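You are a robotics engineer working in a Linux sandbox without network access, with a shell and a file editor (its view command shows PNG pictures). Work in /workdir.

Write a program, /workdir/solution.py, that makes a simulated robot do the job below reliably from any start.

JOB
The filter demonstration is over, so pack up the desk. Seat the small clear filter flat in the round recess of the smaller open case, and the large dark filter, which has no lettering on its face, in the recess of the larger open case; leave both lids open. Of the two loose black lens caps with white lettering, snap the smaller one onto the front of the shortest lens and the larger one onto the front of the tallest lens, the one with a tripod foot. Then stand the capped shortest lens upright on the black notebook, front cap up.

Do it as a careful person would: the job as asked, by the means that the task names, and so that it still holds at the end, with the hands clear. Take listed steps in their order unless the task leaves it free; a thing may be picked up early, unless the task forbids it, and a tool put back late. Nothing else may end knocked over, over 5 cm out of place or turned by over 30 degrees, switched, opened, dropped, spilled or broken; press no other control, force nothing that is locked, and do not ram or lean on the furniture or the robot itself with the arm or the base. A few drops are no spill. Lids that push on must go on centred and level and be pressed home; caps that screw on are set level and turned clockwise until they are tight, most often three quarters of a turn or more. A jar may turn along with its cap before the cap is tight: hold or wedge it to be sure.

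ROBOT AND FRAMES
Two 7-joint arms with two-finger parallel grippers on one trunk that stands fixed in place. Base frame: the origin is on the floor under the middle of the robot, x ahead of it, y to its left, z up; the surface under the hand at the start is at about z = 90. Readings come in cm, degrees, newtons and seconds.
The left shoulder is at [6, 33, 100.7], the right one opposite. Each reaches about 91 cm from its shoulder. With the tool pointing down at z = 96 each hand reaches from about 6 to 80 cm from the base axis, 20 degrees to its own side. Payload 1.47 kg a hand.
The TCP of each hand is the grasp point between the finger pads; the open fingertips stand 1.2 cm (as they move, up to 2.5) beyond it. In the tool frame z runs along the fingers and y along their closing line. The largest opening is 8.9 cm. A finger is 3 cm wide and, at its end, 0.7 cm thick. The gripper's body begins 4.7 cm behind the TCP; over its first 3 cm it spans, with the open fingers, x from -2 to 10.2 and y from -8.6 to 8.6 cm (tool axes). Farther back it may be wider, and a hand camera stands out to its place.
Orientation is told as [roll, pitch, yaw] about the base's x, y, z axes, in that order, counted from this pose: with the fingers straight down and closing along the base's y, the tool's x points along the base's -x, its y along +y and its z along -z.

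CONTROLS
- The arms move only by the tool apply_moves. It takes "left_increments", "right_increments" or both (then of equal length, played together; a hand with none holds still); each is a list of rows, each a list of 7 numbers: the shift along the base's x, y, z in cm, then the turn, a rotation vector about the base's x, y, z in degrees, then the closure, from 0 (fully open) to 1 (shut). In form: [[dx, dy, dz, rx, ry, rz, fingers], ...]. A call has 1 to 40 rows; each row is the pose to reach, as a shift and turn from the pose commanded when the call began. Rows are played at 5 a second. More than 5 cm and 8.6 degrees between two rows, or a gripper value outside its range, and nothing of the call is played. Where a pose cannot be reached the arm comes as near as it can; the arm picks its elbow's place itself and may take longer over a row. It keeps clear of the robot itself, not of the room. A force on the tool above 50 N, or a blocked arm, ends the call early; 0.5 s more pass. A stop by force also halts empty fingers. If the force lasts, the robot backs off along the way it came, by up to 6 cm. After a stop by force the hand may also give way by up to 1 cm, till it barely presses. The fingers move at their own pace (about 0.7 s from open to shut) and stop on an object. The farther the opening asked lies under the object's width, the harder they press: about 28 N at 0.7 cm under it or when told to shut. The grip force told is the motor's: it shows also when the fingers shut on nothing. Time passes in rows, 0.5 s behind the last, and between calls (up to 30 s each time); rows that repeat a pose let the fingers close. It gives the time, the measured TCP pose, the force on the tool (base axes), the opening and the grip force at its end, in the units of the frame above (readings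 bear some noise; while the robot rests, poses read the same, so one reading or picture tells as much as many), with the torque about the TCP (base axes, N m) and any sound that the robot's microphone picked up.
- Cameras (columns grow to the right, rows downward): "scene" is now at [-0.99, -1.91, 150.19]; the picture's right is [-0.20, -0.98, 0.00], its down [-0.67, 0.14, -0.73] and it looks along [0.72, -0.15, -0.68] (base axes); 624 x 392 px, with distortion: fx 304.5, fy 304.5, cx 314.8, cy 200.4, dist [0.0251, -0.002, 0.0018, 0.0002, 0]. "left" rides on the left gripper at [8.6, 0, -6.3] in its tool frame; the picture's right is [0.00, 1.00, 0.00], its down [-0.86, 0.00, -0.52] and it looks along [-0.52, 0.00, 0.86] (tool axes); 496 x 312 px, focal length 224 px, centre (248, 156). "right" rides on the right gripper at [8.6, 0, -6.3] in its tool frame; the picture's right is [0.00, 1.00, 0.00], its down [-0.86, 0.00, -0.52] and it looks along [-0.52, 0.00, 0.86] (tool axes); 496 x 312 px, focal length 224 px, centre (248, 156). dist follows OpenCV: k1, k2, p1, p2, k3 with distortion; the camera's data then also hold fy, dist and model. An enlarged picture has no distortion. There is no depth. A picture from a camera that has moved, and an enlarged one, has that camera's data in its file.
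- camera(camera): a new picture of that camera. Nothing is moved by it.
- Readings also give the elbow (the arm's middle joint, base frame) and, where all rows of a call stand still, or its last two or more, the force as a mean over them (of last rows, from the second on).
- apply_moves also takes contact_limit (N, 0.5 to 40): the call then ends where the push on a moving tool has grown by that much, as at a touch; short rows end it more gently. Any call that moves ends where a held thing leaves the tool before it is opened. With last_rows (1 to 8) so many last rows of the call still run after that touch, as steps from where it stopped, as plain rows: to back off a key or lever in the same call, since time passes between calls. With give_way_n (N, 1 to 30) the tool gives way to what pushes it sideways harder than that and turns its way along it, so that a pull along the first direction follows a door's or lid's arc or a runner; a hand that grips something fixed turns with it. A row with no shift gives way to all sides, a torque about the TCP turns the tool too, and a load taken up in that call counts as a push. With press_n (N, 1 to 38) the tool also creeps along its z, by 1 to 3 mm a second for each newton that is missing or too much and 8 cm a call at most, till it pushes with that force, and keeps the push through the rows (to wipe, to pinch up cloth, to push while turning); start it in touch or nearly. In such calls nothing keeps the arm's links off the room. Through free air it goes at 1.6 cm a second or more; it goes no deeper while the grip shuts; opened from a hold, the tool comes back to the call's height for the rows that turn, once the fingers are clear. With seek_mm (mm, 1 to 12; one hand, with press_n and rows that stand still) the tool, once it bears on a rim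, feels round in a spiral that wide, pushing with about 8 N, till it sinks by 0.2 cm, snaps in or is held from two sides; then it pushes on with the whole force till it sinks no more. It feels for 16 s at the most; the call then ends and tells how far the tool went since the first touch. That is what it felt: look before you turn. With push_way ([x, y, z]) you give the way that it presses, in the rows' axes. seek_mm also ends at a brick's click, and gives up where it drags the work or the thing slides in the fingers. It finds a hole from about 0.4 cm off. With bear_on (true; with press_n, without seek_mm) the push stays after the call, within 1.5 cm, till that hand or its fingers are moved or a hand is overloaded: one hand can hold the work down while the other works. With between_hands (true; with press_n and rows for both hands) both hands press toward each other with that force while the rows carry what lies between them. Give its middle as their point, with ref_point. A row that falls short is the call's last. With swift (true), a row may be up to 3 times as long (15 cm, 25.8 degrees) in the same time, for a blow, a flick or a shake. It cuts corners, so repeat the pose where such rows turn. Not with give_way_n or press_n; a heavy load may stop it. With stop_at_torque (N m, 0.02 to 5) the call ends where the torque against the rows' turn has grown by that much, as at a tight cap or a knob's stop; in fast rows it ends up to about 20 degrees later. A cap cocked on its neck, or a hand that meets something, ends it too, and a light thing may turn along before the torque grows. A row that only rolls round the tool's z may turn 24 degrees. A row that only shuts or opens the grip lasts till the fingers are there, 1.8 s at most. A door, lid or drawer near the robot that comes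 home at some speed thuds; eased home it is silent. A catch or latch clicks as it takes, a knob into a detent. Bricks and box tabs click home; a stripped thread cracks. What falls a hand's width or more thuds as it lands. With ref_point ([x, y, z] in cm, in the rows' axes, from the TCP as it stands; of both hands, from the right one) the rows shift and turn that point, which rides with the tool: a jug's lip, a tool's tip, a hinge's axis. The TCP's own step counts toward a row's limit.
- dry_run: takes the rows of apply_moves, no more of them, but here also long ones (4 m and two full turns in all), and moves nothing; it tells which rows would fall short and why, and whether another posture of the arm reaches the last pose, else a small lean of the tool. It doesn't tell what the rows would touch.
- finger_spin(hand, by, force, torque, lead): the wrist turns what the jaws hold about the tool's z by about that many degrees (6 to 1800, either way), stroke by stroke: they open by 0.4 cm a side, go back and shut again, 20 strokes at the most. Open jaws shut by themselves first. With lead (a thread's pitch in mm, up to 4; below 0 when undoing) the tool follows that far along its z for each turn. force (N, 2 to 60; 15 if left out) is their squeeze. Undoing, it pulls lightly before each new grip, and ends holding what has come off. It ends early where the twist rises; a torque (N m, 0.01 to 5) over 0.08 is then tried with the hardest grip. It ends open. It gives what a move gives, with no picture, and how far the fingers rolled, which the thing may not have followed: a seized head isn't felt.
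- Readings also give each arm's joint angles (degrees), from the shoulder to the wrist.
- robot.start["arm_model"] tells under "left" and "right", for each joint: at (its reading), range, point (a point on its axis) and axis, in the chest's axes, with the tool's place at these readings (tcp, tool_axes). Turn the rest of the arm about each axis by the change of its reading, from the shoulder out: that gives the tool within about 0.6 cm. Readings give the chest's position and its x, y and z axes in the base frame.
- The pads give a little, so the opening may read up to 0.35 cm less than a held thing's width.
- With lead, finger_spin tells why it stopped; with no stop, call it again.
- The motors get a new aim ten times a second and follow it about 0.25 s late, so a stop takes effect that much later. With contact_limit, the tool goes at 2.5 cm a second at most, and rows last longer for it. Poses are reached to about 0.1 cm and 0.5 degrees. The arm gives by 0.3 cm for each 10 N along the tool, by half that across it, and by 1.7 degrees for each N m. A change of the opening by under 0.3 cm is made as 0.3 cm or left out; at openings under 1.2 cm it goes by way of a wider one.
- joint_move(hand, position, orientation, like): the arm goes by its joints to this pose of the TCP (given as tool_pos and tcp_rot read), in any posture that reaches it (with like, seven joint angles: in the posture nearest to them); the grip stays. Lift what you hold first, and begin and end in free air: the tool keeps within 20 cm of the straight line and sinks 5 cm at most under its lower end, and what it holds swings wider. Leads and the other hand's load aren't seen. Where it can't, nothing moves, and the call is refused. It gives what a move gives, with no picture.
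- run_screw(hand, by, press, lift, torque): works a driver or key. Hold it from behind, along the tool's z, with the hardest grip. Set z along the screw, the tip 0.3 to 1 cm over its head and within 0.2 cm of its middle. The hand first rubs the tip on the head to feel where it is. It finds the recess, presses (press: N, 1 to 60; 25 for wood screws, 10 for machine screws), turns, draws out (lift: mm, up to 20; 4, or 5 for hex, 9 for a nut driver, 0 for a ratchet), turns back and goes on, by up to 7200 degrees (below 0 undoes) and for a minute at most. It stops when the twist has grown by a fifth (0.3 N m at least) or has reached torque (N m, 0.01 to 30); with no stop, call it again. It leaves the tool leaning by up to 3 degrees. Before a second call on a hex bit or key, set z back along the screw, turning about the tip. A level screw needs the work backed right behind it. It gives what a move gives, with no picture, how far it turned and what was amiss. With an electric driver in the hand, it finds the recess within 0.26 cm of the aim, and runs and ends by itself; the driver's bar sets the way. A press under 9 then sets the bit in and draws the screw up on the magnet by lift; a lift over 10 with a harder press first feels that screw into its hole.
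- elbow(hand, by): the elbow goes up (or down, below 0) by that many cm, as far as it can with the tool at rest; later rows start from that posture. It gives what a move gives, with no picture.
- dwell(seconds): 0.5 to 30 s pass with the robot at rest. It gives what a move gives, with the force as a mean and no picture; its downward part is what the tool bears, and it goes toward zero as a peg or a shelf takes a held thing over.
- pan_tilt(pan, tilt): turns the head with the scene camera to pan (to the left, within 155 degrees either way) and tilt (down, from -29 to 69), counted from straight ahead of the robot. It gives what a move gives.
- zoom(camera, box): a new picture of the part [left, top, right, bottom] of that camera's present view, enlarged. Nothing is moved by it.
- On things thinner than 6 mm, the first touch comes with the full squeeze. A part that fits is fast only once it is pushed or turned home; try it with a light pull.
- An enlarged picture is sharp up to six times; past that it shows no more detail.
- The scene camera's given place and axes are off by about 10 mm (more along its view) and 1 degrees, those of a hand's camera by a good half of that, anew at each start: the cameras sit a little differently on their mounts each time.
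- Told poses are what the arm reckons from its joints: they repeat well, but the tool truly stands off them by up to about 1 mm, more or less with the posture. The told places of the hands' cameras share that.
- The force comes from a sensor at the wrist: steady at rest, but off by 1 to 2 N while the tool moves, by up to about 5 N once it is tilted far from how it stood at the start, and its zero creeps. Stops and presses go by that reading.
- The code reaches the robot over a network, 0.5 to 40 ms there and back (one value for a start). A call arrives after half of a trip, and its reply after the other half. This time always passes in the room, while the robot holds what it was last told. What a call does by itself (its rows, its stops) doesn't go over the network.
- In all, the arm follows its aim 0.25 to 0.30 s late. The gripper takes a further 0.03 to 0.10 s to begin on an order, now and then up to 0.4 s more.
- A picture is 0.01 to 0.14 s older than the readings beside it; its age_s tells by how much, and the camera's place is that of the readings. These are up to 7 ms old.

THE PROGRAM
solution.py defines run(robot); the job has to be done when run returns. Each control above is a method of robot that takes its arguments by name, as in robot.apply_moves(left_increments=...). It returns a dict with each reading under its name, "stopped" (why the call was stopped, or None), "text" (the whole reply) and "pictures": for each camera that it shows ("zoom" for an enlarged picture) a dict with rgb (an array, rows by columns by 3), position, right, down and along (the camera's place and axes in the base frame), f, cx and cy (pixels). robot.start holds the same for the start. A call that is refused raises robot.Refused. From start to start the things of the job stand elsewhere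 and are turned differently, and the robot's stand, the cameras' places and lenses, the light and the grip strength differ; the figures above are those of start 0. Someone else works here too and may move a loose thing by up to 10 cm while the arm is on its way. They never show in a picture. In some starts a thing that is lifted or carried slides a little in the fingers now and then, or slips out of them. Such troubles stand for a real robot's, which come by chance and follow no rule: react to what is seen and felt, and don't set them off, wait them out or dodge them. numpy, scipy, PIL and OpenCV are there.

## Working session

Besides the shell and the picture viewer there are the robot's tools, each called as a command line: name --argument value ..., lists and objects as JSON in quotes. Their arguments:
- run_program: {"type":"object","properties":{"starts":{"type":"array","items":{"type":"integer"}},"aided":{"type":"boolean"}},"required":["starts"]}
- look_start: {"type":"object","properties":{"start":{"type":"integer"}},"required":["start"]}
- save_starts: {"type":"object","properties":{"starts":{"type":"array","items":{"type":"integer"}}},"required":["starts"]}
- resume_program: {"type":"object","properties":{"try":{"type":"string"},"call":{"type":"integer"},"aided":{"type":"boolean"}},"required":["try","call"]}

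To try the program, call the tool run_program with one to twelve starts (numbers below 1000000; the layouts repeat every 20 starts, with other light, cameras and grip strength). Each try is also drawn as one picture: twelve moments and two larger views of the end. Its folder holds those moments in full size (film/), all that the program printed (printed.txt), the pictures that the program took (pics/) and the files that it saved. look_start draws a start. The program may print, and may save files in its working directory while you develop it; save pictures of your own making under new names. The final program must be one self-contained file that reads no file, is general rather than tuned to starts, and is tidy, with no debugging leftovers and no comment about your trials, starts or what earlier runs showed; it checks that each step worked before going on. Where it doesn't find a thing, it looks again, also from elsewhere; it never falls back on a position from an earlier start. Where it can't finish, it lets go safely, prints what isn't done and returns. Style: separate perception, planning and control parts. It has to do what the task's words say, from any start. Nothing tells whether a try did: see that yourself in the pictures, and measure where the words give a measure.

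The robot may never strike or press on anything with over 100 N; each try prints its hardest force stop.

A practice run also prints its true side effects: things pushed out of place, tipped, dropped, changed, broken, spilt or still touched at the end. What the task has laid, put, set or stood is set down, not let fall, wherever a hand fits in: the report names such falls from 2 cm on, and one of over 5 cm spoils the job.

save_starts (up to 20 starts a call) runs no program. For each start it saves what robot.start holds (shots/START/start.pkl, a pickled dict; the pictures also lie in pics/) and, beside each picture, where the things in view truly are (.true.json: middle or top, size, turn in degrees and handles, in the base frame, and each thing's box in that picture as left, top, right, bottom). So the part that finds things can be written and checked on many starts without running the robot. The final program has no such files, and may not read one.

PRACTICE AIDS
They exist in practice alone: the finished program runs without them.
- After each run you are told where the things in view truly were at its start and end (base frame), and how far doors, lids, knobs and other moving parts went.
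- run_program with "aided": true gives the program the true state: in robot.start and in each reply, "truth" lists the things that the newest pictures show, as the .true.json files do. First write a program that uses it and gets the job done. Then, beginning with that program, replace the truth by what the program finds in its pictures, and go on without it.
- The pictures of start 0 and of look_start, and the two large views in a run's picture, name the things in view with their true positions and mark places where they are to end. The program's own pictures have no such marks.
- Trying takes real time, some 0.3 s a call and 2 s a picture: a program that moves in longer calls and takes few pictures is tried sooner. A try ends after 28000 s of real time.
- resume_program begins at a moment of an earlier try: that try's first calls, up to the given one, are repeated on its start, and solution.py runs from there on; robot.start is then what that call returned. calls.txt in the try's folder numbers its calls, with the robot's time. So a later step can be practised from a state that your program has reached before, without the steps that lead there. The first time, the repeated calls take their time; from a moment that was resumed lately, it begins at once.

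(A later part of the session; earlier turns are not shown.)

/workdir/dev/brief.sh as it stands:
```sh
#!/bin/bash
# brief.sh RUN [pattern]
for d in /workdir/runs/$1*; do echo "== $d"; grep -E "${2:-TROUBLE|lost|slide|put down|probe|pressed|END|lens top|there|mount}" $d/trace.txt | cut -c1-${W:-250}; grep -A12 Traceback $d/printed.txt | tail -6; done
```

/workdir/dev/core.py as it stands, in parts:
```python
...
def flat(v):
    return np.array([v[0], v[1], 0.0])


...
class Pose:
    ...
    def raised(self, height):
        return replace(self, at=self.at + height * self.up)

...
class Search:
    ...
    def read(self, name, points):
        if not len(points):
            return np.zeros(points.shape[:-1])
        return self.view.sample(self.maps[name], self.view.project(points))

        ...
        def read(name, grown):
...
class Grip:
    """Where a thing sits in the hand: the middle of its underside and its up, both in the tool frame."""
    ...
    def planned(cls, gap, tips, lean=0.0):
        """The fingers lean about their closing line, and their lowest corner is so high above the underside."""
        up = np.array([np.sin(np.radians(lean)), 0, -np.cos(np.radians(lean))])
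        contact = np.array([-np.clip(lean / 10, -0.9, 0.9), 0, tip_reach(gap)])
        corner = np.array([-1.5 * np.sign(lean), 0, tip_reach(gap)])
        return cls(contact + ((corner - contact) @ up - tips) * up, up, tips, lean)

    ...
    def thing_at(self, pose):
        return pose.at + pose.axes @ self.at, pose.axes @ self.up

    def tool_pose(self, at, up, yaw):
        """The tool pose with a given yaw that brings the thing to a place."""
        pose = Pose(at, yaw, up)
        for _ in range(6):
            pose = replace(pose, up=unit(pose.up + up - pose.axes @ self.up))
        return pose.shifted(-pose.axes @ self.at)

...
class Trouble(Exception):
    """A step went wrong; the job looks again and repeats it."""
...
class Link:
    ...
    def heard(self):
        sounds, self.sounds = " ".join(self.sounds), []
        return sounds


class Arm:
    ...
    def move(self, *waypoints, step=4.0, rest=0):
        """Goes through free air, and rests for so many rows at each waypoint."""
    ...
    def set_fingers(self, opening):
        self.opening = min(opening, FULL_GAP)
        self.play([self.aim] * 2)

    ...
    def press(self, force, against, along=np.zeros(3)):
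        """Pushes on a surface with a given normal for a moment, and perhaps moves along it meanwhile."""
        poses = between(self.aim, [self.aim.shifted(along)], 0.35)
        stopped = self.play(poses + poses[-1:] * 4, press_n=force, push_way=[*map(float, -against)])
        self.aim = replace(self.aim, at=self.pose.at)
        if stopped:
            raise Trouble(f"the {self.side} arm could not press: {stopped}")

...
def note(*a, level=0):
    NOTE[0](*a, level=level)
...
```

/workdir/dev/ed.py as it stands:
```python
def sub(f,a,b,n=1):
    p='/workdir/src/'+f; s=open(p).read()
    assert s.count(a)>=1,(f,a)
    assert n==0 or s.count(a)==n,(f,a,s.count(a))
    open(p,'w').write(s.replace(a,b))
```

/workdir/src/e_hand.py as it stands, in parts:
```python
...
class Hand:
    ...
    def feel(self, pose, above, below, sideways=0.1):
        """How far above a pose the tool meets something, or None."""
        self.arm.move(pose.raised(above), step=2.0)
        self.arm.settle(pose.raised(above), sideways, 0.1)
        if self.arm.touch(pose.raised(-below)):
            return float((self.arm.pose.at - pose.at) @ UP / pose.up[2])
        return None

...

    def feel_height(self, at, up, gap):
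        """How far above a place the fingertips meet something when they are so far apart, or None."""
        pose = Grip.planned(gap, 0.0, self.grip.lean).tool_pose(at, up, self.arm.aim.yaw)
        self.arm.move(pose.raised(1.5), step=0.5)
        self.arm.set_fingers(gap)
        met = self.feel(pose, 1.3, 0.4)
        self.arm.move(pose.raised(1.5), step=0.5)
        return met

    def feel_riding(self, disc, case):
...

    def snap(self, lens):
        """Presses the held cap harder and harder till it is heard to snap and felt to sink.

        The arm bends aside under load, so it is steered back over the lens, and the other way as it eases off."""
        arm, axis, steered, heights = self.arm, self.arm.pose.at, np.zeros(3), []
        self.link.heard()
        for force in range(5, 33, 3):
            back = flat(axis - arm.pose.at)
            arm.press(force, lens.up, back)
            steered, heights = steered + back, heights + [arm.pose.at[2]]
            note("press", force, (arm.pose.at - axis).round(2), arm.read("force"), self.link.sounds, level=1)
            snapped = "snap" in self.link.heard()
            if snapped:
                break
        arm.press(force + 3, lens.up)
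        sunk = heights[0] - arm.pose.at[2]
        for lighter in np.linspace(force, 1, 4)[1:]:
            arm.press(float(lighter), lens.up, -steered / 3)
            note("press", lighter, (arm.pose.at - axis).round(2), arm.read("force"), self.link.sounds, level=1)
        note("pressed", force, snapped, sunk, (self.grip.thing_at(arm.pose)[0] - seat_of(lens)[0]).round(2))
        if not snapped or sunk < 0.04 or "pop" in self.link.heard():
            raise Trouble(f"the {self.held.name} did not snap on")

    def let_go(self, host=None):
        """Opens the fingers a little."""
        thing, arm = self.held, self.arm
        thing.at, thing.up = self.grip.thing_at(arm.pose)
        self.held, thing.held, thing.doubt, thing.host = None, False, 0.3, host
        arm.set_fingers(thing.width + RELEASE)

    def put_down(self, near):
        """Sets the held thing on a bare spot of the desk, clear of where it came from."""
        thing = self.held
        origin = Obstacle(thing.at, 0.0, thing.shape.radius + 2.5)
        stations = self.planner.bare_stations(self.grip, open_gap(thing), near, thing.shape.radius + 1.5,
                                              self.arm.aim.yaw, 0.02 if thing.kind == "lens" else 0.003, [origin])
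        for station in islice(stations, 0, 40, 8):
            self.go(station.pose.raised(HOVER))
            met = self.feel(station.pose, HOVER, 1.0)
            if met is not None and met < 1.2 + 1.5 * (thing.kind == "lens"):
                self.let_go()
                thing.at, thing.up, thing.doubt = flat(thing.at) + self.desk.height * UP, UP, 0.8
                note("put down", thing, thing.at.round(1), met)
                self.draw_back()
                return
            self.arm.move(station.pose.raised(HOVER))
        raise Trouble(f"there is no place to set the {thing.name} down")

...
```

```bash
cd /workdir; cat src/c_plan.py; cat dev/trace_run.py dev/b.sh dev/drops.py
```

```text
# ======================================================================================
# Planning
# ======================================================================================

@dataclass(frozen=True)
class Obstacle:
    """An upright prism over a rectangle with rounded corners (a cylinder where half is zero)."""
    at: np.ndarray
    top: float
    radius: float = 0.0
    half: tuple = (0.0, 0.0)
    yaw: float = 0.0
    margin: float = 0.0

    def plan_distance(self, points):
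        local = (points[..., :2] - self.at[:2]) @ about(UP, self.yaw)[:2, :2]
        beyond = np.abs(local) - self.half
        return np.linalg.norm(np.maximum(beyond, 0), axis=-1) + np.minimum(beyond.max(-1), 0) - self.radius

    def distance(self, points):
        side, above = self.plan_distance(points), points[..., 2] - self.top
        outside = np.hypot(np.maximum(side, 0), np.maximum(above, 0))
        return outside + np.minimum(np.maximum(side, above), 0) - self.margin


def obstacles_of(thing):
    """Prisms around a thing, grown by the doubt about its place."""
    (a, b), base = thing.half, thing.at[2] - thing.rest_height

    def prism(x, y, top, radius=0.0, half=(0.0, 0.0)):
        middle = thing.offset(x, y)
        slope = norm(thing.up[:2]) * (radius + max(half)) - (middle - thing.at) @ thing.up
        return Obstacle(middle, base + top + slope, radius + thing.doubt, half, thing.yaw)

    if thing.kind == "case":
        return [prism(0, 0, 0.7, half=(a, b)), prism(1.5 * a, 0, 1.15, half=(a / 2 + 0.15, b)),
                prism(2.5 * a, 0, 1.5, half=(a / 2, b))]
    if thing.kind == "book":
        return [prism(0, 0, thing.shape.height, half=(a, b))]
    prisms = [prism(0, 0, thing.shape.height + CAP_HEIGHT * (thing.kind == "lens"), thing.shape.radius)]
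    if thing.shape is TALL_LENS:
        prisms += [prism(5.6, 0, 8.2, 0.2, (2.1, 1.1)), prism(7.4, 0, 14.1, 0.2, (0.3, 1.8)), prism(0, 4.6, 8.0, 0.9)]
    return prisms


def footprint(thing):
    """Points that cover what a flat thing takes up on the desk."""
    if thing.kind != "case":
        return np.vstack([thing.at + share * thing.shape.radius * heading_ring(24) for share in (0.5, 1)])
    a, b = thing.half
    return thing.box(np.linspace(-a, 3 * a, 21), np.linspace(-b, b, 9), [0])


def clearance(balls, obstacles):
    """The least gap between balls (rows of x, y, z, radius) and obstacles."""
    return min((float((o.distance(balls[:, :3]) - balls[:, 3]).min()) for o in obstacles), default=99.0)


def finger_balls(gap):
    """The fingers and their links as balls in the tool frame."""
    tip, balls = tip_reach(gap), []
    for side in (-1, 1):
        pad = gap / 2
        for x in (-1.2, -0.4, 0.4, 1.2):
            balls.append((x, side * (pad + 0.35), tip - 0.35, 0.4))
        for x in (-0.85, 0.0, 0.85):
            balls += [(x, side * (pad + 0.7), tip - back, 0.75) for back in (1.6, 2.6, 3.6)]
        for x in (-0.5, 0.5):
            balls += [(x, side * (pad + 1.2), tip - 4.5, 1.0), (x, side * (pad + 2.4), tip - 6.1, 1.1)]
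        balls += [(0.0, side * min(7.7, pad + 3.8), tip - 7.6, 1.1), (0.0, side * 6.0, -7.7, 1.1)]
    return np.array(balls)


PALM_BALLS = np.array(
    [(x, y, -5.4, 0.9) for x in (-1.2, 0.5, 2.2) for y in (-4.3, -2.2, 0, 2.2, 4.3)]
    + [(x, y, z, 1.3) for z, xs in ((-7.5, (-1.3, 2.1)), (-10, (-1.8, 2.3)), (-12.5, (-2.2, 2.5)))
       for x in xs for y in (-3.9, -2, 0, 2, 3.9)]
    + [(-4.5, y, z, 1.3) for y in (-2, 0, 2) for z in (-9.1, -11)]
    + [(9.3, 0, -7.8, 2.2), (7.0, 0, -10.3, 0.9), (5.0, 0, -11.5, 0.9), (0, 4.6, -16.3, 1.2)]
    + [(0, 0, z, 3.9) for z in (-13, -15.5, -18, -21, -24.5)])


def hand_balls(pose, gap, extra=()):
    local = np.vstack([finger_balls(gap), PALM_BALLS, np.reshape(extra, (-1, 4))])
    return np.column_stack([pose.at + local[:, :3] @ pose.axes.T, local[:, 3]])


@dataclass(frozen=True)
class Grip:
    """Where a thing sits in the hand: the middle of its underside and its up, both in the tool frame."""
    at: np.ndarray
    up: np.ndarray
    tips: float
    lean: float

    @classmethod
    def planned(cls, gap, tips, lean=0.0):
        """The fingers lean about their closing line, and their lowest corner is so high above the underside."""
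        up = np.array([np.sin(np.radians(lean)), 0, -np.cos(np.radians(lean))])
        contact = np.array([-np.clip(lean / 10, -0.9, 0.9), 0, tip_reach(gap)])
        corner = np.array([-1.5 * np.sign(lean), 0, tip_reach(gap)])
        return cls(contact + ((corner - contact) @ up - tips) * up, up, tips, lean)

    def taken(self, pose, at, up):
        """The grip on a thing at a given place; the fingers centre it between them."""
        return replace(self, at=(at - pose.at) @ pose.axes * [1, 0, 1], up=up @ pose.axes)

    def thing_at(self, pose):
        return pose.at + pose.axes @ self.at, pose.axes @ self.up

    def tool_pose(self, at, up, yaw):
        """The tool pose with a given yaw that brings the thing to a place."""
        pose = Pose(at, yaw, up)
        for _ in range(6):
            pose = replace(pose, up=unit(pose.up + up - pose.axes @ self.up))
        return pose.shifted(-pose.axes @ self.at)

    def balls(self, shape):
        """The held thing as balls in the tool frame."""
        across = np.cross([0, 1, 0], self.up)
        disc = heading_ring(20) @ [across, np.cross(self.up, across), self.up]
        return np.array([(*(self.at + z * self.up + (shape.radius - 0.3) * spoke), 0.4)
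                         for z in np.arange(0.4, shape.height, 1.5) for spoke in disc])


class Kinematics:
    """One arm's joints, and the posture that it takes by itself along a row of tool poses."""
    LEAST_ELBOW = 33.0
    JOINT_MARGIN = 4.0

    def __init__(self, model, chest, chest_axes):
        self.chest, self.chest_axes = np.array(chest, float), np.array(chest_axes, float).T
        self.zero = np.array(model["at"], float)
        self.points = np.array(model["point"], float)
        self.axes = np.array([unit(a) for a in model["axis"]])
        self.tcp, self.tool_axes = np.array(model["tcp"], float), np.array(model["tool_axes"], float).T
        self.limits = np.array(model["range"], float) + [self.JOINT_MARGIN, -self.JOINT_MARGIN]
        self.limits[3, 0] = self.LEAST_ELBOW
        self.shoulder = self.chest + self.chest_axes @ self.points[0]
        self.sense = float(np.sign(self.axes[0, 2]))

    def forward(self, joints):
        turn, shift = self.chest_axes, self.chest
        points, axes = np.empty((7, 3)), np.empty((7, 3))
        for i in range(7):
            points[i], axes[i] = turn @ self.points[i] + shift, turn @ self.axes[i]
            turn = turn @ about(self.axes[i], joints[i] - self.zero[i])
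            shift = points[i] - turn @ self.points[i]
        return points, axes, turn @ self.tcp + shift, turn @ self.tool_axes

    def solve(self, joints, pose, rounds=12):
        """The joint angles for a pose that are reached with the least change, or None.

        A joint that is already beyond its limit may stay there, but go no farther."""
        joints, goal = np.array(joints, float), pose.axes
        low, high = np.minimum(self.limits[:, 0], joints), np.maximum(self.limits[:, 1], joints)
        for _ in range(rounds):
            points, axes, tcp, tool = self.forward(joints)
            error = np.r_[(pose.at - tcp) / 30, np.cross(tool.T, goal.T).sum(0) / 2]
            if np.abs(error).max() < 1e-3:
                return joints if (joints >= low).all() and (joints <= high).all() else None
            jacobian = np.vstack([np.cross(axes, tcp - points).T / 30, axes.T])
            change = jacobian.T @ np.linalg.solve(jacobian @ jacobian.T + 1e-4 * np.eye(6), error)
            joints += np.degrees(change) * min(1.0, 0.3 / np.abs(change).max())
            if joints[3] < low[3] - 15:
                break
        return None

    def plain_yaw(self, at):
        """The yaw at which the last joint stands in the middle of its range."""
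        return bearing(at - self.shoulder) + 180.0

    def elbow_up(self, pose):
        """The posture for a pose with the arm in an upright plane, or None."""
        azimuth, spin = bearing(pose.at - self.shoulder), pose.yaw - self.plain_yaw(pose.at)
        guess = np.clip([self.sense * azimuth, 0, 0, 100, 0, 80, -self.sense * spin], *self.limits.T)
        return self.solve(guess, pose, rounds=40) if abs(spin) < 180 else None

    def pose_of(self, at, axes, joints):
        up = -axes[:, 2]
        yaw = bearing(leaning(up).T @ -axes[:, 0])
        about_yaw = self.plain_yaw(at) - self.sense * joints[6]
        return Pose(np.array(at, float), about_yaw + wrapped(yaw - about_yaw), up)

    def link_balls(self, joints):
        """Wrist, forearm and upper arm as balls in the base frame."""
        points, axes, _, tool = self.forward(joints)
        elbow, wrist, flange = points[3], points[5], points[6]
        root = wrist + axes[4] * ((elbow - wrist) @ axes[4])
        neck = flange - 7.0 * tool[:, 2]
        balls = [(*(neck + s * (wrist - neck)), 4.2) for s in (0.33, 0.66)]
        for s in np.linspace(0, 1, 12):
            across = axes[5] if s < 0.5 else axes[3]
            balls += [(*(wrist + s * (root - wrist) + y * across), 4.3 + s) for y in (-3.5, 0, 3.5)]
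        balls += [(*(self.shoulder + s * (elbow - self.shoulder)), 8.0) for s in (0.3, 0.65, 1.0)]
        return np.array(balls)

    def room_along(self, joints, poses, gap, obstacles, load=(), enough=-99.0):
        """The least clearance along poses and the last posture; (-99, None) where they are out of reach."""
        room = 99.0
        column = [Obstacle(self.shoulder, self.shoulder[2] + 6, 8.0)]
        for pose in poses:
            joints = self.solve(joints, pose)
            if joints is None:
                return -99.0, None
            hand = hand_balls(pose, gap, load)
            room = min(room, clearance(np.vstack([hand, self.link_balls(joints)]), obstacles),
                       clearance(hand, column))
            if room < enough:
                return room, None
        return room, joints


HOVER = 3.4
TOUCH_GAP = 2.5
RELEASE = 0.5
MOST_SLIDE = 4.2
GOOD_ACCESS = 3.4
TIP_HEIGHT = {"clear filter": 0.38, "dark filter": 0.38, "cap": 0.4, "lens": 4.45}
PLAY = {"case": 0.1, "lens": 0.2}


def planned_grip(thing, lean=0.0):
    tips = 0.0 if thing.face_down else TIP_HEIGHT[thing.kind] - (lean / 58) ** 2
    return Grip.planned(thing.width, max(tips, 0.08), lean)


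def open_gap(thing):
    return min(FULL_GAP, thing.width + 1.4)


def seat_of(host):
    """Where the underside of a thing belongs on its host, and which way is up there."""
    height = {"case": 0.0, "lens": host.shape.height - CAP_SKIRT, "book": host.shape.height}[host.kind]
    return host.at + height * host.up, host.up


def landing_places(desk, thing):
    """The dark things on which a fallen thing may have come to lie, the nearest first."""
    kinds = {"cap": ("lens", "case"), "lens": ("book",)}.get(thing.kind, ("case",))
    bases = [(obstacles_of(base)[0].plan_distance(thing.fell_from), base) for base in desk.standing(thing)
             if base.kind in kinds and thing.fell_from[2] > base.top[2] - 1]
    return [base for apart, base in sorted(bases, key=lambda pair: pair[0]) if apart < 8]


@dataclass(frozen=True)
class Station:
    """A tool pose at which the fingers work, and how good it is."""
    merit: float
    grip: Grip
    pose: Pose


class Planner:
    """Chooses from where one hand looks, how it takes hold and which way it travels."""
    LEAST_ROOM = 0.7
    TRAVEL_ROOM = 2.0
    DETOUR_ROUNDS = 250

    def __init__(self, kinematics, desk, view_from):
        self.kinematics, self.desk, self.view_from = kinematics, desk, view_from
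        self.random = np.random.default_rng(0)

    @property
    def floor(self):
        """The desk with the flat things on it."""
        return Obstacle(np.zeros(3), self.desk.height + 1.5, 500.0)

    def tall(self, *without):
        return [o for t in self.desk.present(*without) if t.kind == "lens" for o in obstacles_of(t)]

    def low(self, *without):
        return [o for t in self.desk.present(*without) if t.kind != "lens" and not t.host for o in obstacles_of(t)]

    def distance(self, at):
        return norm(flat(at - self.kinematics.shoulder))

    def station(self, grip, at, up, gap, without, yaw=None, turn_cost=0.003, extra=()):
        """The best way to bring a grip to a place (and on by the extra shifts), or None where there is no room.

        The fingers keep off the things that are not left out; they may come down on a lid if need be."""
        tall, low, plain = self.tall(*without), self.low(*without), self.kinematics.plain_yaw(at)
        lids = [o for thing in without if thing.kind == "case" for o in obstacles_of(thing)[1:]]
        yaw, stretch, options = plain if yaw is None else yaw, max(0.0, self.distance(at) - 55) / 30, []
        for spin in range(-160, 161, 10):
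            pose = grip.tool_pose(at, up, plain + spin)
            poses = [pose] + [pose.shifted(shift) for shift in extra]
            balls = np.vstack([hand_balls(p, gap) for p in poses])
            room, beside = clearance(balls, tall), clearance(balls, low)
            if room >= self.LEAST_ROOM and beside >= 0:
                merit = min(room, 3.0) - stretch + 2 * min(beside, 0.6) + 4 * np.clip(clearance(balls, lids), -0.2, 0.05)
                options.append((merit - abs(spin) / 400 - turn_cost * abs(pose.yaw - yaw), poses))
        for merit, poses in sorted(options, key=lambda option: -option[0]):
            joints = self.kinematics.elbow_up(poses[0])
            poses = poses + [p.raised(height) for height in (HOVER / 2, HOVER) for p in (poses[-1], poses[0])]
            if joints is not None and self.kinematics.room_along(joints, poses, gap, tall)[0] >= self.LEAST_ROOM:
                return Station(merit, grip, poses[0])
        return None

    def pick_station(self, thing, lean, yaw=None, turn_cost=0.003):
        return self.station(planned_grip(thing, lean), thing.at, thing.up, open_gap(thing), [thing], yaw, turn_cost)

    def put_station(self, thing, grip, host, yaw=None):
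        """A lens is held by a ring that turns, so it is best not turned on the way."""
        at, up = seat_of(host)
        inward = unit(flat(self.kinematics.shoulder - at))
        stations = (self.station(grip, at + nearer * inward, up, thing.width + RELEASE, [thing, host], yaw,
                                 0.1 if thing.kind == "lens" else 0.003)
                    for nearer in ((0, 1.5, 3) if host.kind == "book" else (0,)))
        return next(filter(None, stations), None)

    def transfer(self, thing, host, lean):
        """The station for picking up a thing that lets it be put on its host, with the merit of both, or None."""
        pick = self.pick_station(thing, lean)
        put = pick and self.put_station(thing, pick.grip, host, pick.pose.yaw)
        if put and thing.kind == "lens":
< truncated lines 317-320 >
...margin=1.5):
        """Tool poses from which the camera has a thing in plain view; those near a yaw and a height come first."""
        plain, tall = self.kinematics.plain_yaw(thing.top), self.tall()
        outline = thing.top + (thing.shape.radius + margin) * heading_ring(16)
        yaw = plain + np.clip(yaw - plain, -160, 160)
        options = [(abs(turn) / 25 + rank + abs(x + 2) / 6 + abs(y) / 5 + lean / 8, yaw + turn, height, x, y, lean)
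                   for turn in range(-320, 321, 20) if abs(yaw + turn - plain) <= 160
                   for rank, height in enumerate(heights) for x in (-2, -7, 4) for y in (0, -6, 6)
                   for lean in ((0,) if len(load) else (0, 20))]
        for _, yaw, height, x, y, lean in sorted(options):
            up = self.leaning_out(thing.top, lean)
            pose = Pose(thing.top + height * up, yaw, up)
            pose = pose.shifted(pose.axes @ [x, y, 0])
            balls, view = hand_balls(pose, gap, load), self.view_from(pose)
            if clearance(balls, tall) < self.TRAVEL_ROOM or not view.shows(outline):
                continue
            rays = view.at + np.linspace(0.15, 0.97, 16)[:, None, None] * (outline - view.at)
            hidden = (np.linalg.norm(rays[..., None, :] - balls[:, :3], axis=-1) < balls[:, 3] + 0.1).any(-1)
            hidden |= np.any([o.distance(rays) < 0 for o in self.tall(thing)], axis=0)
            if hidden.any(0).mean() < 0.3 and self.kinematics.elbow_up(pose) is not None:
                yield pose

    def leaning_out(self, at, lean):
        return unit(UP - np.tan(np.radians(lean)) * unit(flat(at - self.kinematics.shoulder)))

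    def high_pose(self, at, height=34.0, lean=0.0, farthest=45.0):
        """A pose well above everything, in the direction of a place; leaning out, the camera looks straight down."""
        shoulder = self.kinematics.shoulder
        out = unit(flat(at - shoulder))
        at = flat(shoulder) + out * np.clip(self.distance(at) - 5, 27, farthest) + (self.desk.height + height) * UP
        return Pose(at, self.kinematics.plain_yaw(at), self.leaning_out(at, lean))

    def within_reach(self, pose):
        inward = unit(flat(self.kinematics.shoulder - pose.at))
        drawn_in = (pose.shifted(step * inward) for step in range(0, 30, 3))
        return next((p for p in drawn_in if self.kinematics.elbow_up(p) is not None), pose)

    def plain_routes(self, start, goal, loaded):
        """Up, across and down.  What is carried stays low, an empty hand goes high."""
        short = norm(flat(goal.at - start.at)) < 10
        level = max(start.at[2], goal.at[2], self.desk.height + (0 if loaded or short else 11.0))
        for z in [level] if loaded else [level, max(level, self.desk.height + 28)]:
            yield [self.within_reach(start.at_height(z)), self.within_reach(goal.at_height(z)), goal]

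    def detour(self, joints, start, goal, loaded, follow):
        """Grows a tree of short random moves till the goal can be reached from one of them; waypoints or None."""
        tree = [([start], joints)]
        low, high = np.minimum(start.at, goal.at) - [16, 16, 0], np.maximum(start.at, goal.at) + [16, 16, 0]
        for share in np.linspace(0, 1, self.DETOUR_ROUNDS):
            ceiling = high + max(0, self.desk.height + 32 - high[2]) * (share ** 3 if loaded else 1) * UP
            aim = start.towards(goal, self.random.uniform())
            aim = Pose(self.random.uniform(low, ceiling), aim.yaw + self.random.uniform(-50, 50), aim.up)
            apart = [norm(path[-1].at - aim.at) + abs(path[-1].yaw - aim.yaw) / 8 for path, _ in tree]
            path, posture = tree[np.argmin(apart)]
            path = path + [path[-1].towards(aim, min(1, 9 / min(apart)))]
            posture = follow(posture, path[-2:])
            if posture is None:
                continue
            tree.append((path, posture))
            for ending in ([goal], [goal.at_height(max(goal.at[2], path[-1].at[2])), goal]):
                if follow(posture, path[-1:] + ending) is not None:
                    path = path + ending
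                    for k in range(len(path) - 2, 0, -1):
                        if follow(joints, path[:k] + path[k + 1:]) is not None:
                            del path[k]
                    return path[1:]
        return None

    def route(self, joints, start, goal, gap, load=()):
        """Waypoints that keep clear of everything, or come no nearer to it than the two ends are; or None."""
        def follow(posture, path):
            poses = between(path[0], path[1:], 2.0, 8.0)
            if all(clearance(hand_balls(pose, gap, load), obstacles) >= 0 for pose in poses):
                return self.kinematics.room_along(posture, poses, gap, obstacles, load, 0.0)[1]
            return None

        postures = [posture for posture in (joints, self.kinematics.elbow_up(goal)) if posture is not None]
        ends = np.vstack([hand_balls(pose, gap, load) for pose in (start, goal)]
                         + [self.kinematics.link_balls(posture) for posture in postures])
        for room in (self.TRAVEL_ROOM, self.LEAST_ROOM):
            obstacles = [replace(o, margin=min(room, clearance(ends, [o]) - 0.2)) for o in self.tall() + [self.floor]]
            plain = (way for way in self.plain_routes(start, goal, len(load) > 0)
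                     if follow(joints, [start] + way) is not None)
            waypoints = next(plain, None) or self.detour(joints, start, goal, len(load) > 0, follow)
            if waypoints:
                return waypoints
        return None

    def bare_stations(self, grip, gap, near, radius, yaw=None, turn_cost=0.003, shun=()):
        """Stations at places in the last wide picture with nothing but desk around them, the nearest first."""
        known = self.tall() + self.low() + list(shun)
        around = np.vstack([share * radius * heading_ring(16) for share in (0.3, 0.7, 1)])
        for at in sorted(self.desk.search.places(2.0, near, 40.0), key=lambda place: norm(flat(place - near))):
            if 25 < self.distance(at) < 66 and min(o.plan_distance(at) for o in known) > radius \
                    and self.desk.cluttered(at + around).max() < 0.5:
                station = self.station(grip, at, UP, gap, [], yaw, turn_cost)
                if station and station.merit > 3:
                    yield station

    def level_way(self, grip, at, roll):
        """Poses in which the tool turns from upright to level, facing the other arm, and brings a grip to a place."""
        out = np.array([0.0, np.sign(self.kinematics.shoulder[1]), 0.0])
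        return [grip.tool_pose(at + back * out, unit(up), 180 - roll * out[1])
                for back, up in ((16, UP), (16, UP + out), (12, out), (0, out))]

    def slide_station(self, case, shift):
        """The fingertips stand in the recess; they lean where they must."""
        stations = (self.station(Grip.planned(TOUCH_GAP, 0.0, lean), case.at, UP, TOUCH_GAP, [case],
                                 extra=(shift / 2, shift)) for lean in (0, -15, 15, -30, 30))
        return max(filter(None, stations), key=lambda s: s.merit - abs(s.grip.lean) / 15, default=None)


def room_around(desk, thing):
    """The least gap between a flat thing's footprint and each other thing's."""
    points = footprint(thing)
    return np.array([min(o.plan_distance(points).min() + other.doubt
                         for o in obstacles_of(other)[:1 if other.kind == "lens" else None])
                     for other in desk.standing(thing)])


def helpful_slides(desk, planners, case, disc):
    """Shifts that give a case more room, to lie flat or for the hand, as (gain, shift), the best first.

    It stays within a few cm of where it was and bumps into nothing."""
    crowded = not all(desk.lies_flat(other) for other in desk.standing() if other.kind == "case")

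    def worth(moved):
        stations = [planner.put_station(disc, planned_grip(disc), moved) for planner in planners]
        access = max((min(station.merit, GOOD_ACCESS) for station in stations if station), default=-2.0)
        return access + crowded * min(room_around(desk, moved).min(), 2.0)

    now, least, options = worth(case), np.minimum(room_around(desk, case) - 0.1, 0.4), []
    if now > GOOD_ACCESS - 0.6 and not crowded:
        return []
    for length, way in product((1.5, 3.0, MOST_SLIDE), heading_ring(16)):
        shift = length * way
        path = [replace(case, at=case.at + share * shift) for share in (0.5, 1.0)]
        if norm(case.slid + shift) < MOST_SLIDE + 0.01 and all((room_around(desk, p) >= least).all() for p in path) \
                and desk.cluttered(footprint(path[-1])).mean() < 0.1:
            options.append((worth(path[-1]) - now - 0.05 * length, shift))
    return sorted((option for option in options if option[0] > 0.25), key=lambda option: -option[0])
"""development runner: the program itself does not see the truth; the trace compares with it"""
import sys,time,pickle,traceback; sys.path.insert(0,'/workdir/dev')
import core
from core import *
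from aid import Rec
TN={'notebook':'notebook','tall lens':'telephoto zoom lens','large case':'77mm polarizing filter case','small case':'58mm UV filter case','short lens':'standard prime lens','large cap':'telephoto zoom front cap','dark filter':'77mm polarizing filter','small cap':'standard prime front cap','clear filter':'58mm UV filter'}
MID={'clear filter':.335,'dark filter':.22,'small cap':.39,'large cap':.39,'short lens':3.55}
def traced(robot,main=None,LEVEL=-1):
    rec=Rec(robot); full=open('trace.txt','w')
    def tr(n):
        t=rec.T.get(TN.get(n)); return None if t is None else (np.array(t.get('top',t.get('centre')),float),t)
    def hook(*a,level=0):
        out=[]; thing=None
        if a[0]=='true in hand':
            _,th,pose,g=a; t=tr(th.name); c=t[0].copy(); c[2]=(t[1]['foot_top_z'][0]+t[1]['foot_top_z'][1])/2 if 0 else c[2]
            a=('   true-grip',((c-(MID[th.name])*pose.axes@g.up-pose.at)@pose.axes-g.at).round(2),'tilt',t[1]['tilt'])
        for x in a:
            if isinstance(x,Thing):
                thing=x; out.append(x.name); rec.log[-1].setdefault('thing',x.name); t=tr(x.name)
                if t: out.append(f"[{t[0][0]} {t[0][1]} t{t[1].get('tilt')} z{t[1].get('foot_top_z',[0])[0]} y{t[1].get('yaw')}]")
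            elif isinstance(x,Fit):
                t=tr(thing.name) if thing else None; e=x.at-(flat(t[0]) if t else 0)
                out.append(f'({e[0]:.2f},{e[1]:.2f},{e[2]:.2f} t{tilt_of(x.up):.1f} s{x.support:.2f} v{x.seen:.2f})')
            elif isinstance(x,Station): out.append(f'(merit {x.merit:.2f} yaw {x.pose.yaw:.0f} lean {tilt_of(x.pose.up):.0f})')
            elif isinstance(x,Hand): pass
            elif isinstance(x,(float,np.floating)): out.append(f'{x:.2f}')
            else: out.append(str(x).replace('np.float64',''))
        line=f"{rec.last.get('time_s',0):.0f}s #{len(rec.log)} "+' '.join(out); print(line,file=full,flush=True)
        if level<=LEVEL: print(line[:150])
    ofit=core.fit; calls=[]
    def fit_(shape,views,at,up=UP,*a,**k):
        r=ofit(shape,views,at,up,*a,**k); return r
    oz=core.Camera.zoom
    def z(self,points=None):
        v=oz(self,points); rec.log[-1]['view']=v; rec.log[-1]['by']=[f.name for f in traceback.extract_stack()[-6:-1]]; return v
    core.Camera.zoom=z
    core.NOTE[0]=hook; t0=time.process_time()
    def full_run(r):
        J=core.Job(r); J.do(); J.head.zoom()
    try: (main or full_run)(rec)
    except Exception: print(traceback.format_exc()[-1500:])
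    finally:
        print('cpu',round(time.process_time()-t0),'pics',len(rec.log))
        for l in rec.log:
            if 'view' in l: v=l.pop('view'); l['err']=v.mount.error; l['gains']=v.mount.gains; l['covered']=np.packbits(v.covered>0)
        rec.save()
        T=rec.T; o=[]
        for a,b in(('clear filter','small case'),('dark filter','large case'),('small cap','short lens'),('large cap','tall lens'),('short lens','notebook')):
            try: f,k=T[TN[a]],T[TN[b]]; o.append(f"{a}: {(np.array(f['centre'])-k['centre']).round(1)} t{f['tilt']}/{k['tilt']} z{f['foot_top_z']}")
            except Exception: o.append(a+' ?')
        print('END',' | '.join(o),file=full,flush=True)
#!/bin/bash
W=${W:-260} /workdir/dev/brief.sh $1 "${2:-TROUBLE|END|probe|pressed|fell|put down|on top|slide}" | sed 's/; the commanded pose.*//; s/clear filter/CF/g; s/dark filter/DF/g; s/ arm did not arrive: stopped in row//; s/  */ /g; s#/workdir/runs/##'
"""practice mains: a thing is let go on purpose, to try the recovery"""
from trace_run import *
PAIR={'large cap':'tall lens','small cap':'short lens','short lens':'notebook','clear filter':'small case','dark filter':'large case'}
def drop_main(cases):
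    def main(robot):
        J=core.Job(robot); D=J.desk; J.attempt(J.get_bearings)
        for name,off,height in cases:
            thing,host=D[name],D[PAIR[name]]; step={'cap':J.snap_on,'lens':J.stand}.get(thing.kind,J.seat)
            if off=='flip':
                J.measure(thing); J.attempt(J.turn_over,thing); thing.turn_over(); thing.fell_from=thing.at.copy()
                core.note('TEST flipped',thing)
            else:
                orig=core.Hand.lower_onto; todo=[1]
                def lower(self,host,pose,off=off,height=height,todo=todo):
                    if not todo: return orig(self,host,pose)
                    todo.pop(); self.go(pose.raised(height).shifted(np.array(off,float))); self.arm.set_fingers(FULL_GAP); self.link.call('dwell',seconds=1.5)
                    core.note('TEST dropped',self.held); raise Trouble('test drop')
                core.Hand.lower_onto=lower
            J.attempt(step,thing,host)
            if off!='flip': core.Hand.lower_onto=orig
            core.note('TEST done',thing,thing.host is host)
        J.use(None); J.head.zoom()
    return main
def many_drops(cases):
    """cases: (name, host name to drop over or None, [(offset, height), ...])"""
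    def main(robot):
        J=core.Job(robot); D=J.desk; J.ATTEMPTS=16; J.attempt(J.get_bearings)
        orig=core.Hand.lower_onto
        for name,over,drops in cases:
            thing,host=D[name],D[PAIR[name]]; step={'cap':J.snap_on,'lens':J.stand}.get(thing.kind,J.seat); todo=list(drops)
            def lower(self,host,pose,todo=todo,over=over):
                if not todo: return orig(self,host,pose)
                off,height=todo.pop(0)
                if over: pose=self.planner.put_station(self.held,self.grip,D[over],self.arm.aim.yaw).pose
                self.go(pose.raised(height).shifted(np.r_[off,0.0])); self.arm.set_fingers(FULL_GAP); self.link.call('dwell',seconds=1.5)
                core.note('TEST dropped',self.held); raise Trouble('test drop')
            core.Hand.lower_onto=lower
            J.attempt(step,thing,host)
            core.note('TEST done',thing,thing.host is host)
        J.use(None); J.head.zoom()
    return main
```

```bash
cd /workdir/dev; cat > /tmp/e1.py <<'EOF'
from ed import sub
s=open('/workdir/src/e_hand.py').read()
a=s.index('    def snap(self, lens):'); b=s.index('    def put_down(self, near):')
s=s[:a]+'''    def let_go(self):
        """Opens the fingers a little."""
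        thing, arm = self.held, self.arm
        thing.at, thing.up = self.grip.thing_at(arm.pose)
        self.held, thing.held, thing.doubt = None, False, 0.3
        arm.set_fingers(thing.width + RELEASE)

    def snap(self, cap, lens):
        """Presses on a cap that lies on a lens, harder and harder, till it is heard to snap and felt to sink.

        The arm bends aside under load, so it is steered back over the lens, and the other way as it eases off."""
        if self.touch_down(flat(cap.at) + (lens.top[2] + CAP_HEIGHT) * UP, UP, TOUCH_GAP) is None:
            raise Trouble(f"the {cap.name} is not on the {lens.name}")
        arm, axis, steered, heights = self.arm, self.arm.pose.at, np.zeros(3), []
        self.link.heard()
        for force in range(5, 30, 3):
            back = flat(axis - arm.pose.at)
            arm.press(force, UP, back)
            steered, heights = steered + back, heights + [arm.pose.at[2]]
            note("press", force, (arm.pose.at - axis).round(2), arm.read("force"), self.link.sounds, level=1)
            if "snap" in self.link.heard():
                cap.rest_on(lens)
                break
        arm.press(force + 3, UP)
        sunk = heights[0] - arm.pose.at[2]
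        for lighter in np.linspace(force, 1, 4)[1:]:
            arm.press(float(lighter), UP, -steered / 3)
        note("pressed", cap, force, cap.host is lens, sunk, (arm.pose.at - axis).round(2), self.link.sounds)
        if sunk < 0.04 or "pop" in self.link.heard():
            cap.come_loose()
        arm.move(arm.aim.raised(1.5), step=0.5)

'''+s[b:]
open('/workdir/src/e_hand.py','w').write(s)
sub('e_hand.py','''    def feel_height(self, at, up, gap):
        """How far above a place the fingertips meet something when they are so far apart, or None."""
        pose = Grip.planned(gap, 0.0, self.grip.lean).tool_pose(at, up, self.arm.aim.yaw)
        self.arm.move(pose.raised(1.5), step=0.5)
        self.arm.set_fingers(gap)
        met = self.feel(pose, 1.3, 0.4)
        self.arm.move(pose.raised(1.5), step=0.5)
        return met
''','''    def touch_down(self, at, up, gap):
        """How far above a place the fingertips meet something when they are so far apart, or None."""
        pose = Grip.planned(gap, 0.0, self.grip.lean).tool_pose(at, up, self.arm.aim.yaw)
        self.arm.move(pose.raised(1.5), step=0.5)
        self.arm.set_fingers(gap)
        return self.feel(pose, 1.3, 0.4)

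    def feel_height(self, at, up, gap):
        met = self.touch_down(at, up, gap)
        self.arm.move(self.arm.aim.raised(1.5), step=0.5)
        return met
''')
EOF
grep -n "let_go\|\.host\b" ../src/*.py; cat ed.py; cat brief.sh
```

```text
../src/b2_things.py:403:        return [t for t in self.present(*without) if not t.host]
../src/b2_things.py:412:        return any(other.host is thing for other in self.things)
../src/b2_things.py:421:            if thing.held or thing in self.seen or (thing.host and thing.kind != "lens"):
../src/b2_things.py:423:            if thing.host or (thing.kind == "case" and self.filled(thing)):
../src/c_plan.py:273:        return [o for t in self.desk.present(*without) if t.kind != "lens" and not t.host for o in obstacles_of(t)]
../src/e_hand.py:231:        self.held, thing.held, thing.lost, thing.host = thing, True, False, None
../src/e_hand.py:260:        seat = seat + sum(other.shape.height for other in desk.things if other.host is base) * UP
../src/e_hand.py:275:        without = [thing, base] + [other for other in self.desk.things if other.host is base]
../src/e_hand.py:312:        giver.let_go()
../src/e_hand.py:394:    def let_go(self, host=None):
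../src/e_hand.py:398:        self.held, thing.held, thing.doubt, thing.host = None, False, 0.3, host
../src/e_hand.py:411:                self.let_go()
../src/f_job.py:181:        hand.let_go(case)
../src/f_job.py:192:        hand.let_go(lens)
../src/f_job.py:197:        hand.let_go(book)
../src/f_job.py:204:            lens.host, lens.lost = None, True
../src/f_job.py:234:        if desk["small cap"].host:
../src/f_job.py:238:            if thing.host is not host:
def sub(f,a,b,n=1):
    p='/workdir/src/'+f; s=open(p).read()
    assert s.count(a)>=1,(f,a)
    assert n==0 or s.count(a)==n,(f,a,s.count(a))
    open(p,'w').write(s.replace(a,b))
#!/bin/bash
# brief.sh RUN [pattern]
for d in /workdir/runs/$1*; do echo "== $d"; grep -E "${2:-TROUBLE|lost|slide|put down|probe|pressed|END|lens top|there|mount}" $d/trace.txt | cut -c1-${W:-250}; grep -A12 Traceback $d/printed.txt | tail -6; done
```

```bash
cd /workdir/dev; cat > /tmp/e1.py <<'EOF'
from ed import sub
s=open('/workdir/src/e_hand.py').read()
a=s.index('    def snap(self, lens):'); b=s.index('    def put_down(self, near):')
s=s[:a]+'''    def let_go(self, host=None):
        """Opens the fingers a little."""
        thing, arm = self.held, self.arm
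        thing.at, thing.up = self.grip.thing_at(arm.pose)
        self.held, thing.held, thing.doubt, thing.host = None, False, 0.3, host
        arm.set_fingers(thing.width + RELEASE)

    def snap(self, cap, lens):
        """Presses on a cap that lies on a lens, harder and harder; tells whether it was heard to snap on.

        The arm bends aside under load, so it is steered back over the lens, and the other way as it eases off."""
        if self.touch_down(flat(cap.at) + (lens.top[2] + CAP_HEIGHT) * UP, UP, TOUCH_GAP) is None:
            raise Trouble(f"the {cap.name} is not on the {lens.name}")
        arm, axis, steered, sounds = self.arm, self.arm.pose.at, np.zeros(3), []
        self.link.heard()
        for force in range(5, 30, 3):
            back = flat(axis - arm.pose.at)
            stopped = arm.press(force, back)
            steered, sounds = steered + back, sounds + self.link.heard()
            note("press", force, (arm.pose.at - axis).round(2), arm.read("force"), sounds, stopped, level=1)
            if stopped or "snap" in sounds:
                break
        if not stopped:
            arm.press(force + 3)
        for lighter in np.linspace(force, 1, 4)[1:]:
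            arm.press(float(lighter), -steered / 3)
        note("pressed", cap, force, sounds, stopped, (arm.pose.at - axis).round(2), self.link.sounds)
        sounds += self.link.heard()
        arm.move(arm.aim.raised(1.5), step=0.5)
        return sounds.count("snap") > sounds.count("pop")

'''+s[b:]
open('/workdir/src/e_hand.py','w').write(s)
EOF
grep -h -o "'heard': [^}]*" /workdir/runs/038*/trace.txt | sort | uniq -c | head; grep -h "top press\|pull \|^.*press " /workdir/runs/038*/trace.txt | cut -c1-250 | head -20; grep -h " press " /workdir/runs/037*96/trace.txt | cut -c1-200
```

```text
244s #27 pull met None f0 0.9 0.08:0.2 0.20:0.1 0.28:0.0 0.39:0.0 0.48:0.0 small cap [43.0 -21.1 t1 z96.7 y-91.0] short lens [43.0 -21.1 t0 z90.8 y-90.0]
270s #29 top press 5:-0.02 8:-0.03 11:-0.02 14:-0.03 17:-0.05 20:-0.12snap -0.13 end -0.12
290s #31 pull met None f0 0.3 0.10:-0.4 0.22:-3.0 0.31:-3.0 0.41:-3.1 0.41:-3.3 0.50:-3.2 0.62:-3.1 0.80:-3.0 0.91:-2.9 small cap [43.0 -21.1 t0 z97.0 y-91.0] short lens [43.0 -21.1 t0 z91.7 y-90.0]
960s #153 pull met None f0 1.3 0.07:-0.4 0.19:-0.7 0.27:-0.4 0.37:-0.6 0.44:-0.7 large cap [47.0 19.9 t0 z112.5 y-82.0] tall lens [47.0 19.9 t0 z90.8 y-90.0]
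985s #155 top press 5:0.00 8:-0.01 11:-0.02 14:-0.04 17:-0.09 20:-0.14snap -0.14 end -0.12
1005s #157 pull met None f0 1.3 0.00:0.1 0.00:-2.8 0.01:-5.9 0.58:-0.2pop 0.47:-0.4 0.56:-0.3 0.66:-0.5 0.76:-0.5 0.84:-0.6 large cap [47.0 19.9 t0 z112.8 y-82.0] tall lens [47.0 19.9 t0 z90.8 y-90.0]
1032s #159 top press 5:-0.01 8:-0.02 11:-0.03 14:-0.05 17:-0.09 20:-0.13snap -0.14 end -0.11
272s #32 pull met None f0 1.9 0.01:0.9 0.12:0.2 0.24:0.3 0.33:0.3 0.43:0.0 small cap [48.0 -20.9 t0 z96.6 y-91.0] short lens [48.1 -20.9 t0 z90.8 y-90.0]
298s #34 top press 5:-0.03 8:-0.04 11:-0.05 14:-0.06 17:-0.11 20:-0.22snap -0.16 end -0.15
318s #36 pull met None f0 2.9 0.01:0.6 0.02:-2.1 0.11:-2.8 0.23:-3.0 0.34:-2.8 0.43:-3.1 0.55:-2.9 0.63:-3.1 0.71:-3.0 small cap [48.1 -20.9 t0 z96.8 y-91.0] short lens [48.1 -20.9 t0 z91.6 y-90.0]
1055s #169 pull met None f0 0.2 0.00:0.3thud 0.08:-0.1 0.20:-0.1 0.30:-0.2 0.38:0.0 large cap [52.0 20.0 t1 z112.4 y-90.0] tall lens [52.0 20.0 t0 z90.8 y-90.0]
1081s #171 top press 5:-0.01 8:-0.02 11:-0.02 14:-0.05 17:-0.08 20:-0.14snap -0.15 end -0.11
1102s #173 pull met None f0 0.4 0.00:-1.9 0.22:0.1pop 0.30:0.2 0.38:0.1 0.48:-0.1 0.59:-0.1 0.69:-0.2 0.76:-0.1 0.88:0.0 large cap [52.1 20.0 t0 z112.8 y-90.0] tall lens [52.1 20.0 t0 z90.8 y-90.0]
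1129s #175 top press 5:-0.01 8:-0.02 11:-0.02 14:-0.04 17:-0.06 20:-0.11snap -0.13 end -0.10
1545s #146 press 5 [ 0.02  0.01 -0.04] [-0.3 -0.9  4.4] []
1546s #146 press 8 [ 0.04  0.06 -0.12] [-0.2 -1.2  7.9] []
1548s #146 press 11 [ 0.05  0.05 -0.13] [ 0.6 -0.3 10.8] []
1550s #146 press 14 [ 0.06  0.04 -0.14] [ 0.6  0.5 12.7] []
1551s #146 press 17 [ 0.04  0.01 -0.16] [ 0.6  0.  17.4] []
1553s #146 press 20 [ 0.06 -0.01 -0.18] [ 0.2 -0.4 19.2] []
1554s #146 press 23 [ 0.07  0.   -0.22] [ 0.2 -1.1 22.7] []
1556s #146 press 26 [ 0.07  0.   -0.38] [-0.7 -1.5 26. ] []
1558s #146 press 29 [ 0.06  0.02 -0.39] [ 0.4 -1.7 27.9] []
1559s #146 press 32 [ 0.05  0.05 -0.41] [ 0.6 -2.2 32.8] []
1562s #146 press 21.67 [ 0.06  0.08 -0.39] [ 1.  -0.8 21.2] []
1564s #146 press 11.33 [ 0.04  0.09 -0.38] [ 0.9 -0.5 10.9] []
1565s #146 press 1.00 [ 0.02  0.05 -0.35] [ 0.2 -0.6  1. ] []
1682s #154 press 5 [ 0.06  0.   -0.05] [-1.  -0.9  4.9] []
1683s #154 press 8 [ 0.07  0.02 -0.1 ] [-0.2 -1.3  8.1] []
1685s #154 press 11 [ 0.05  0.01 -0.09] [ 0.8 -0.7 10.2] []
1686s #154 press 14 [ 0.07  0.01 -0.09] [-0.5 -0.9 14. ] []
1688s #154 press 17 [ 0.07  0.03 -0.14] [ 0.2 -1.2 16.6] []
1689s #154 press 20 [ 0.05  0.01 -0.21] [ 0.8 -0.4 20. ] []
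1691s #154 press 23 [ 0.08  0.04 -0.28] [ 2.6 -0.6 20.9] ['snap']
1694s #154 press 15.67 [ 0.08  0.06 -0.45] [ 1.6 -1.  16. ] []
1696s #154 press 8.33 [ 0.06  0.05 -0.43] [ 1.4 -0.3  7.8] []
1697s #154 press 1.00 [ 0.02  0.03 -0.41] [ 0.3 -0.7  1.1] []
1798s #162 press 5 [ 0.03  0.04 -0.11] [-0.2  0.6  5.4] []
1800s #162 press 8 [-0.01  0.03 -0.12] [0.1 0.5 8. ] []
1801s #162 press 11 [ 0.02  0.   -0.13] [-0.3  0.9 10.9] []
1803s #162 press 14 [-0.01 -0.01 -0.14] [ 0.   0.8 13.4] []
1804s #162 press 17 [ 0.01  0.01 -0.24] [-0.9  1.3 16.6] ['snap']
1808s #162 press 11.67 [ 0.01  0.   -0.25] [ 0.2  0.8 11.8] []
1809s #162 press 6.33 [ 0.    0.   -0.25] [1.  0.4 6. ] []
1811s #162 press 1.00 [ 0.05  0.01 -0.24] [0.2 0.4 2.1] []
```

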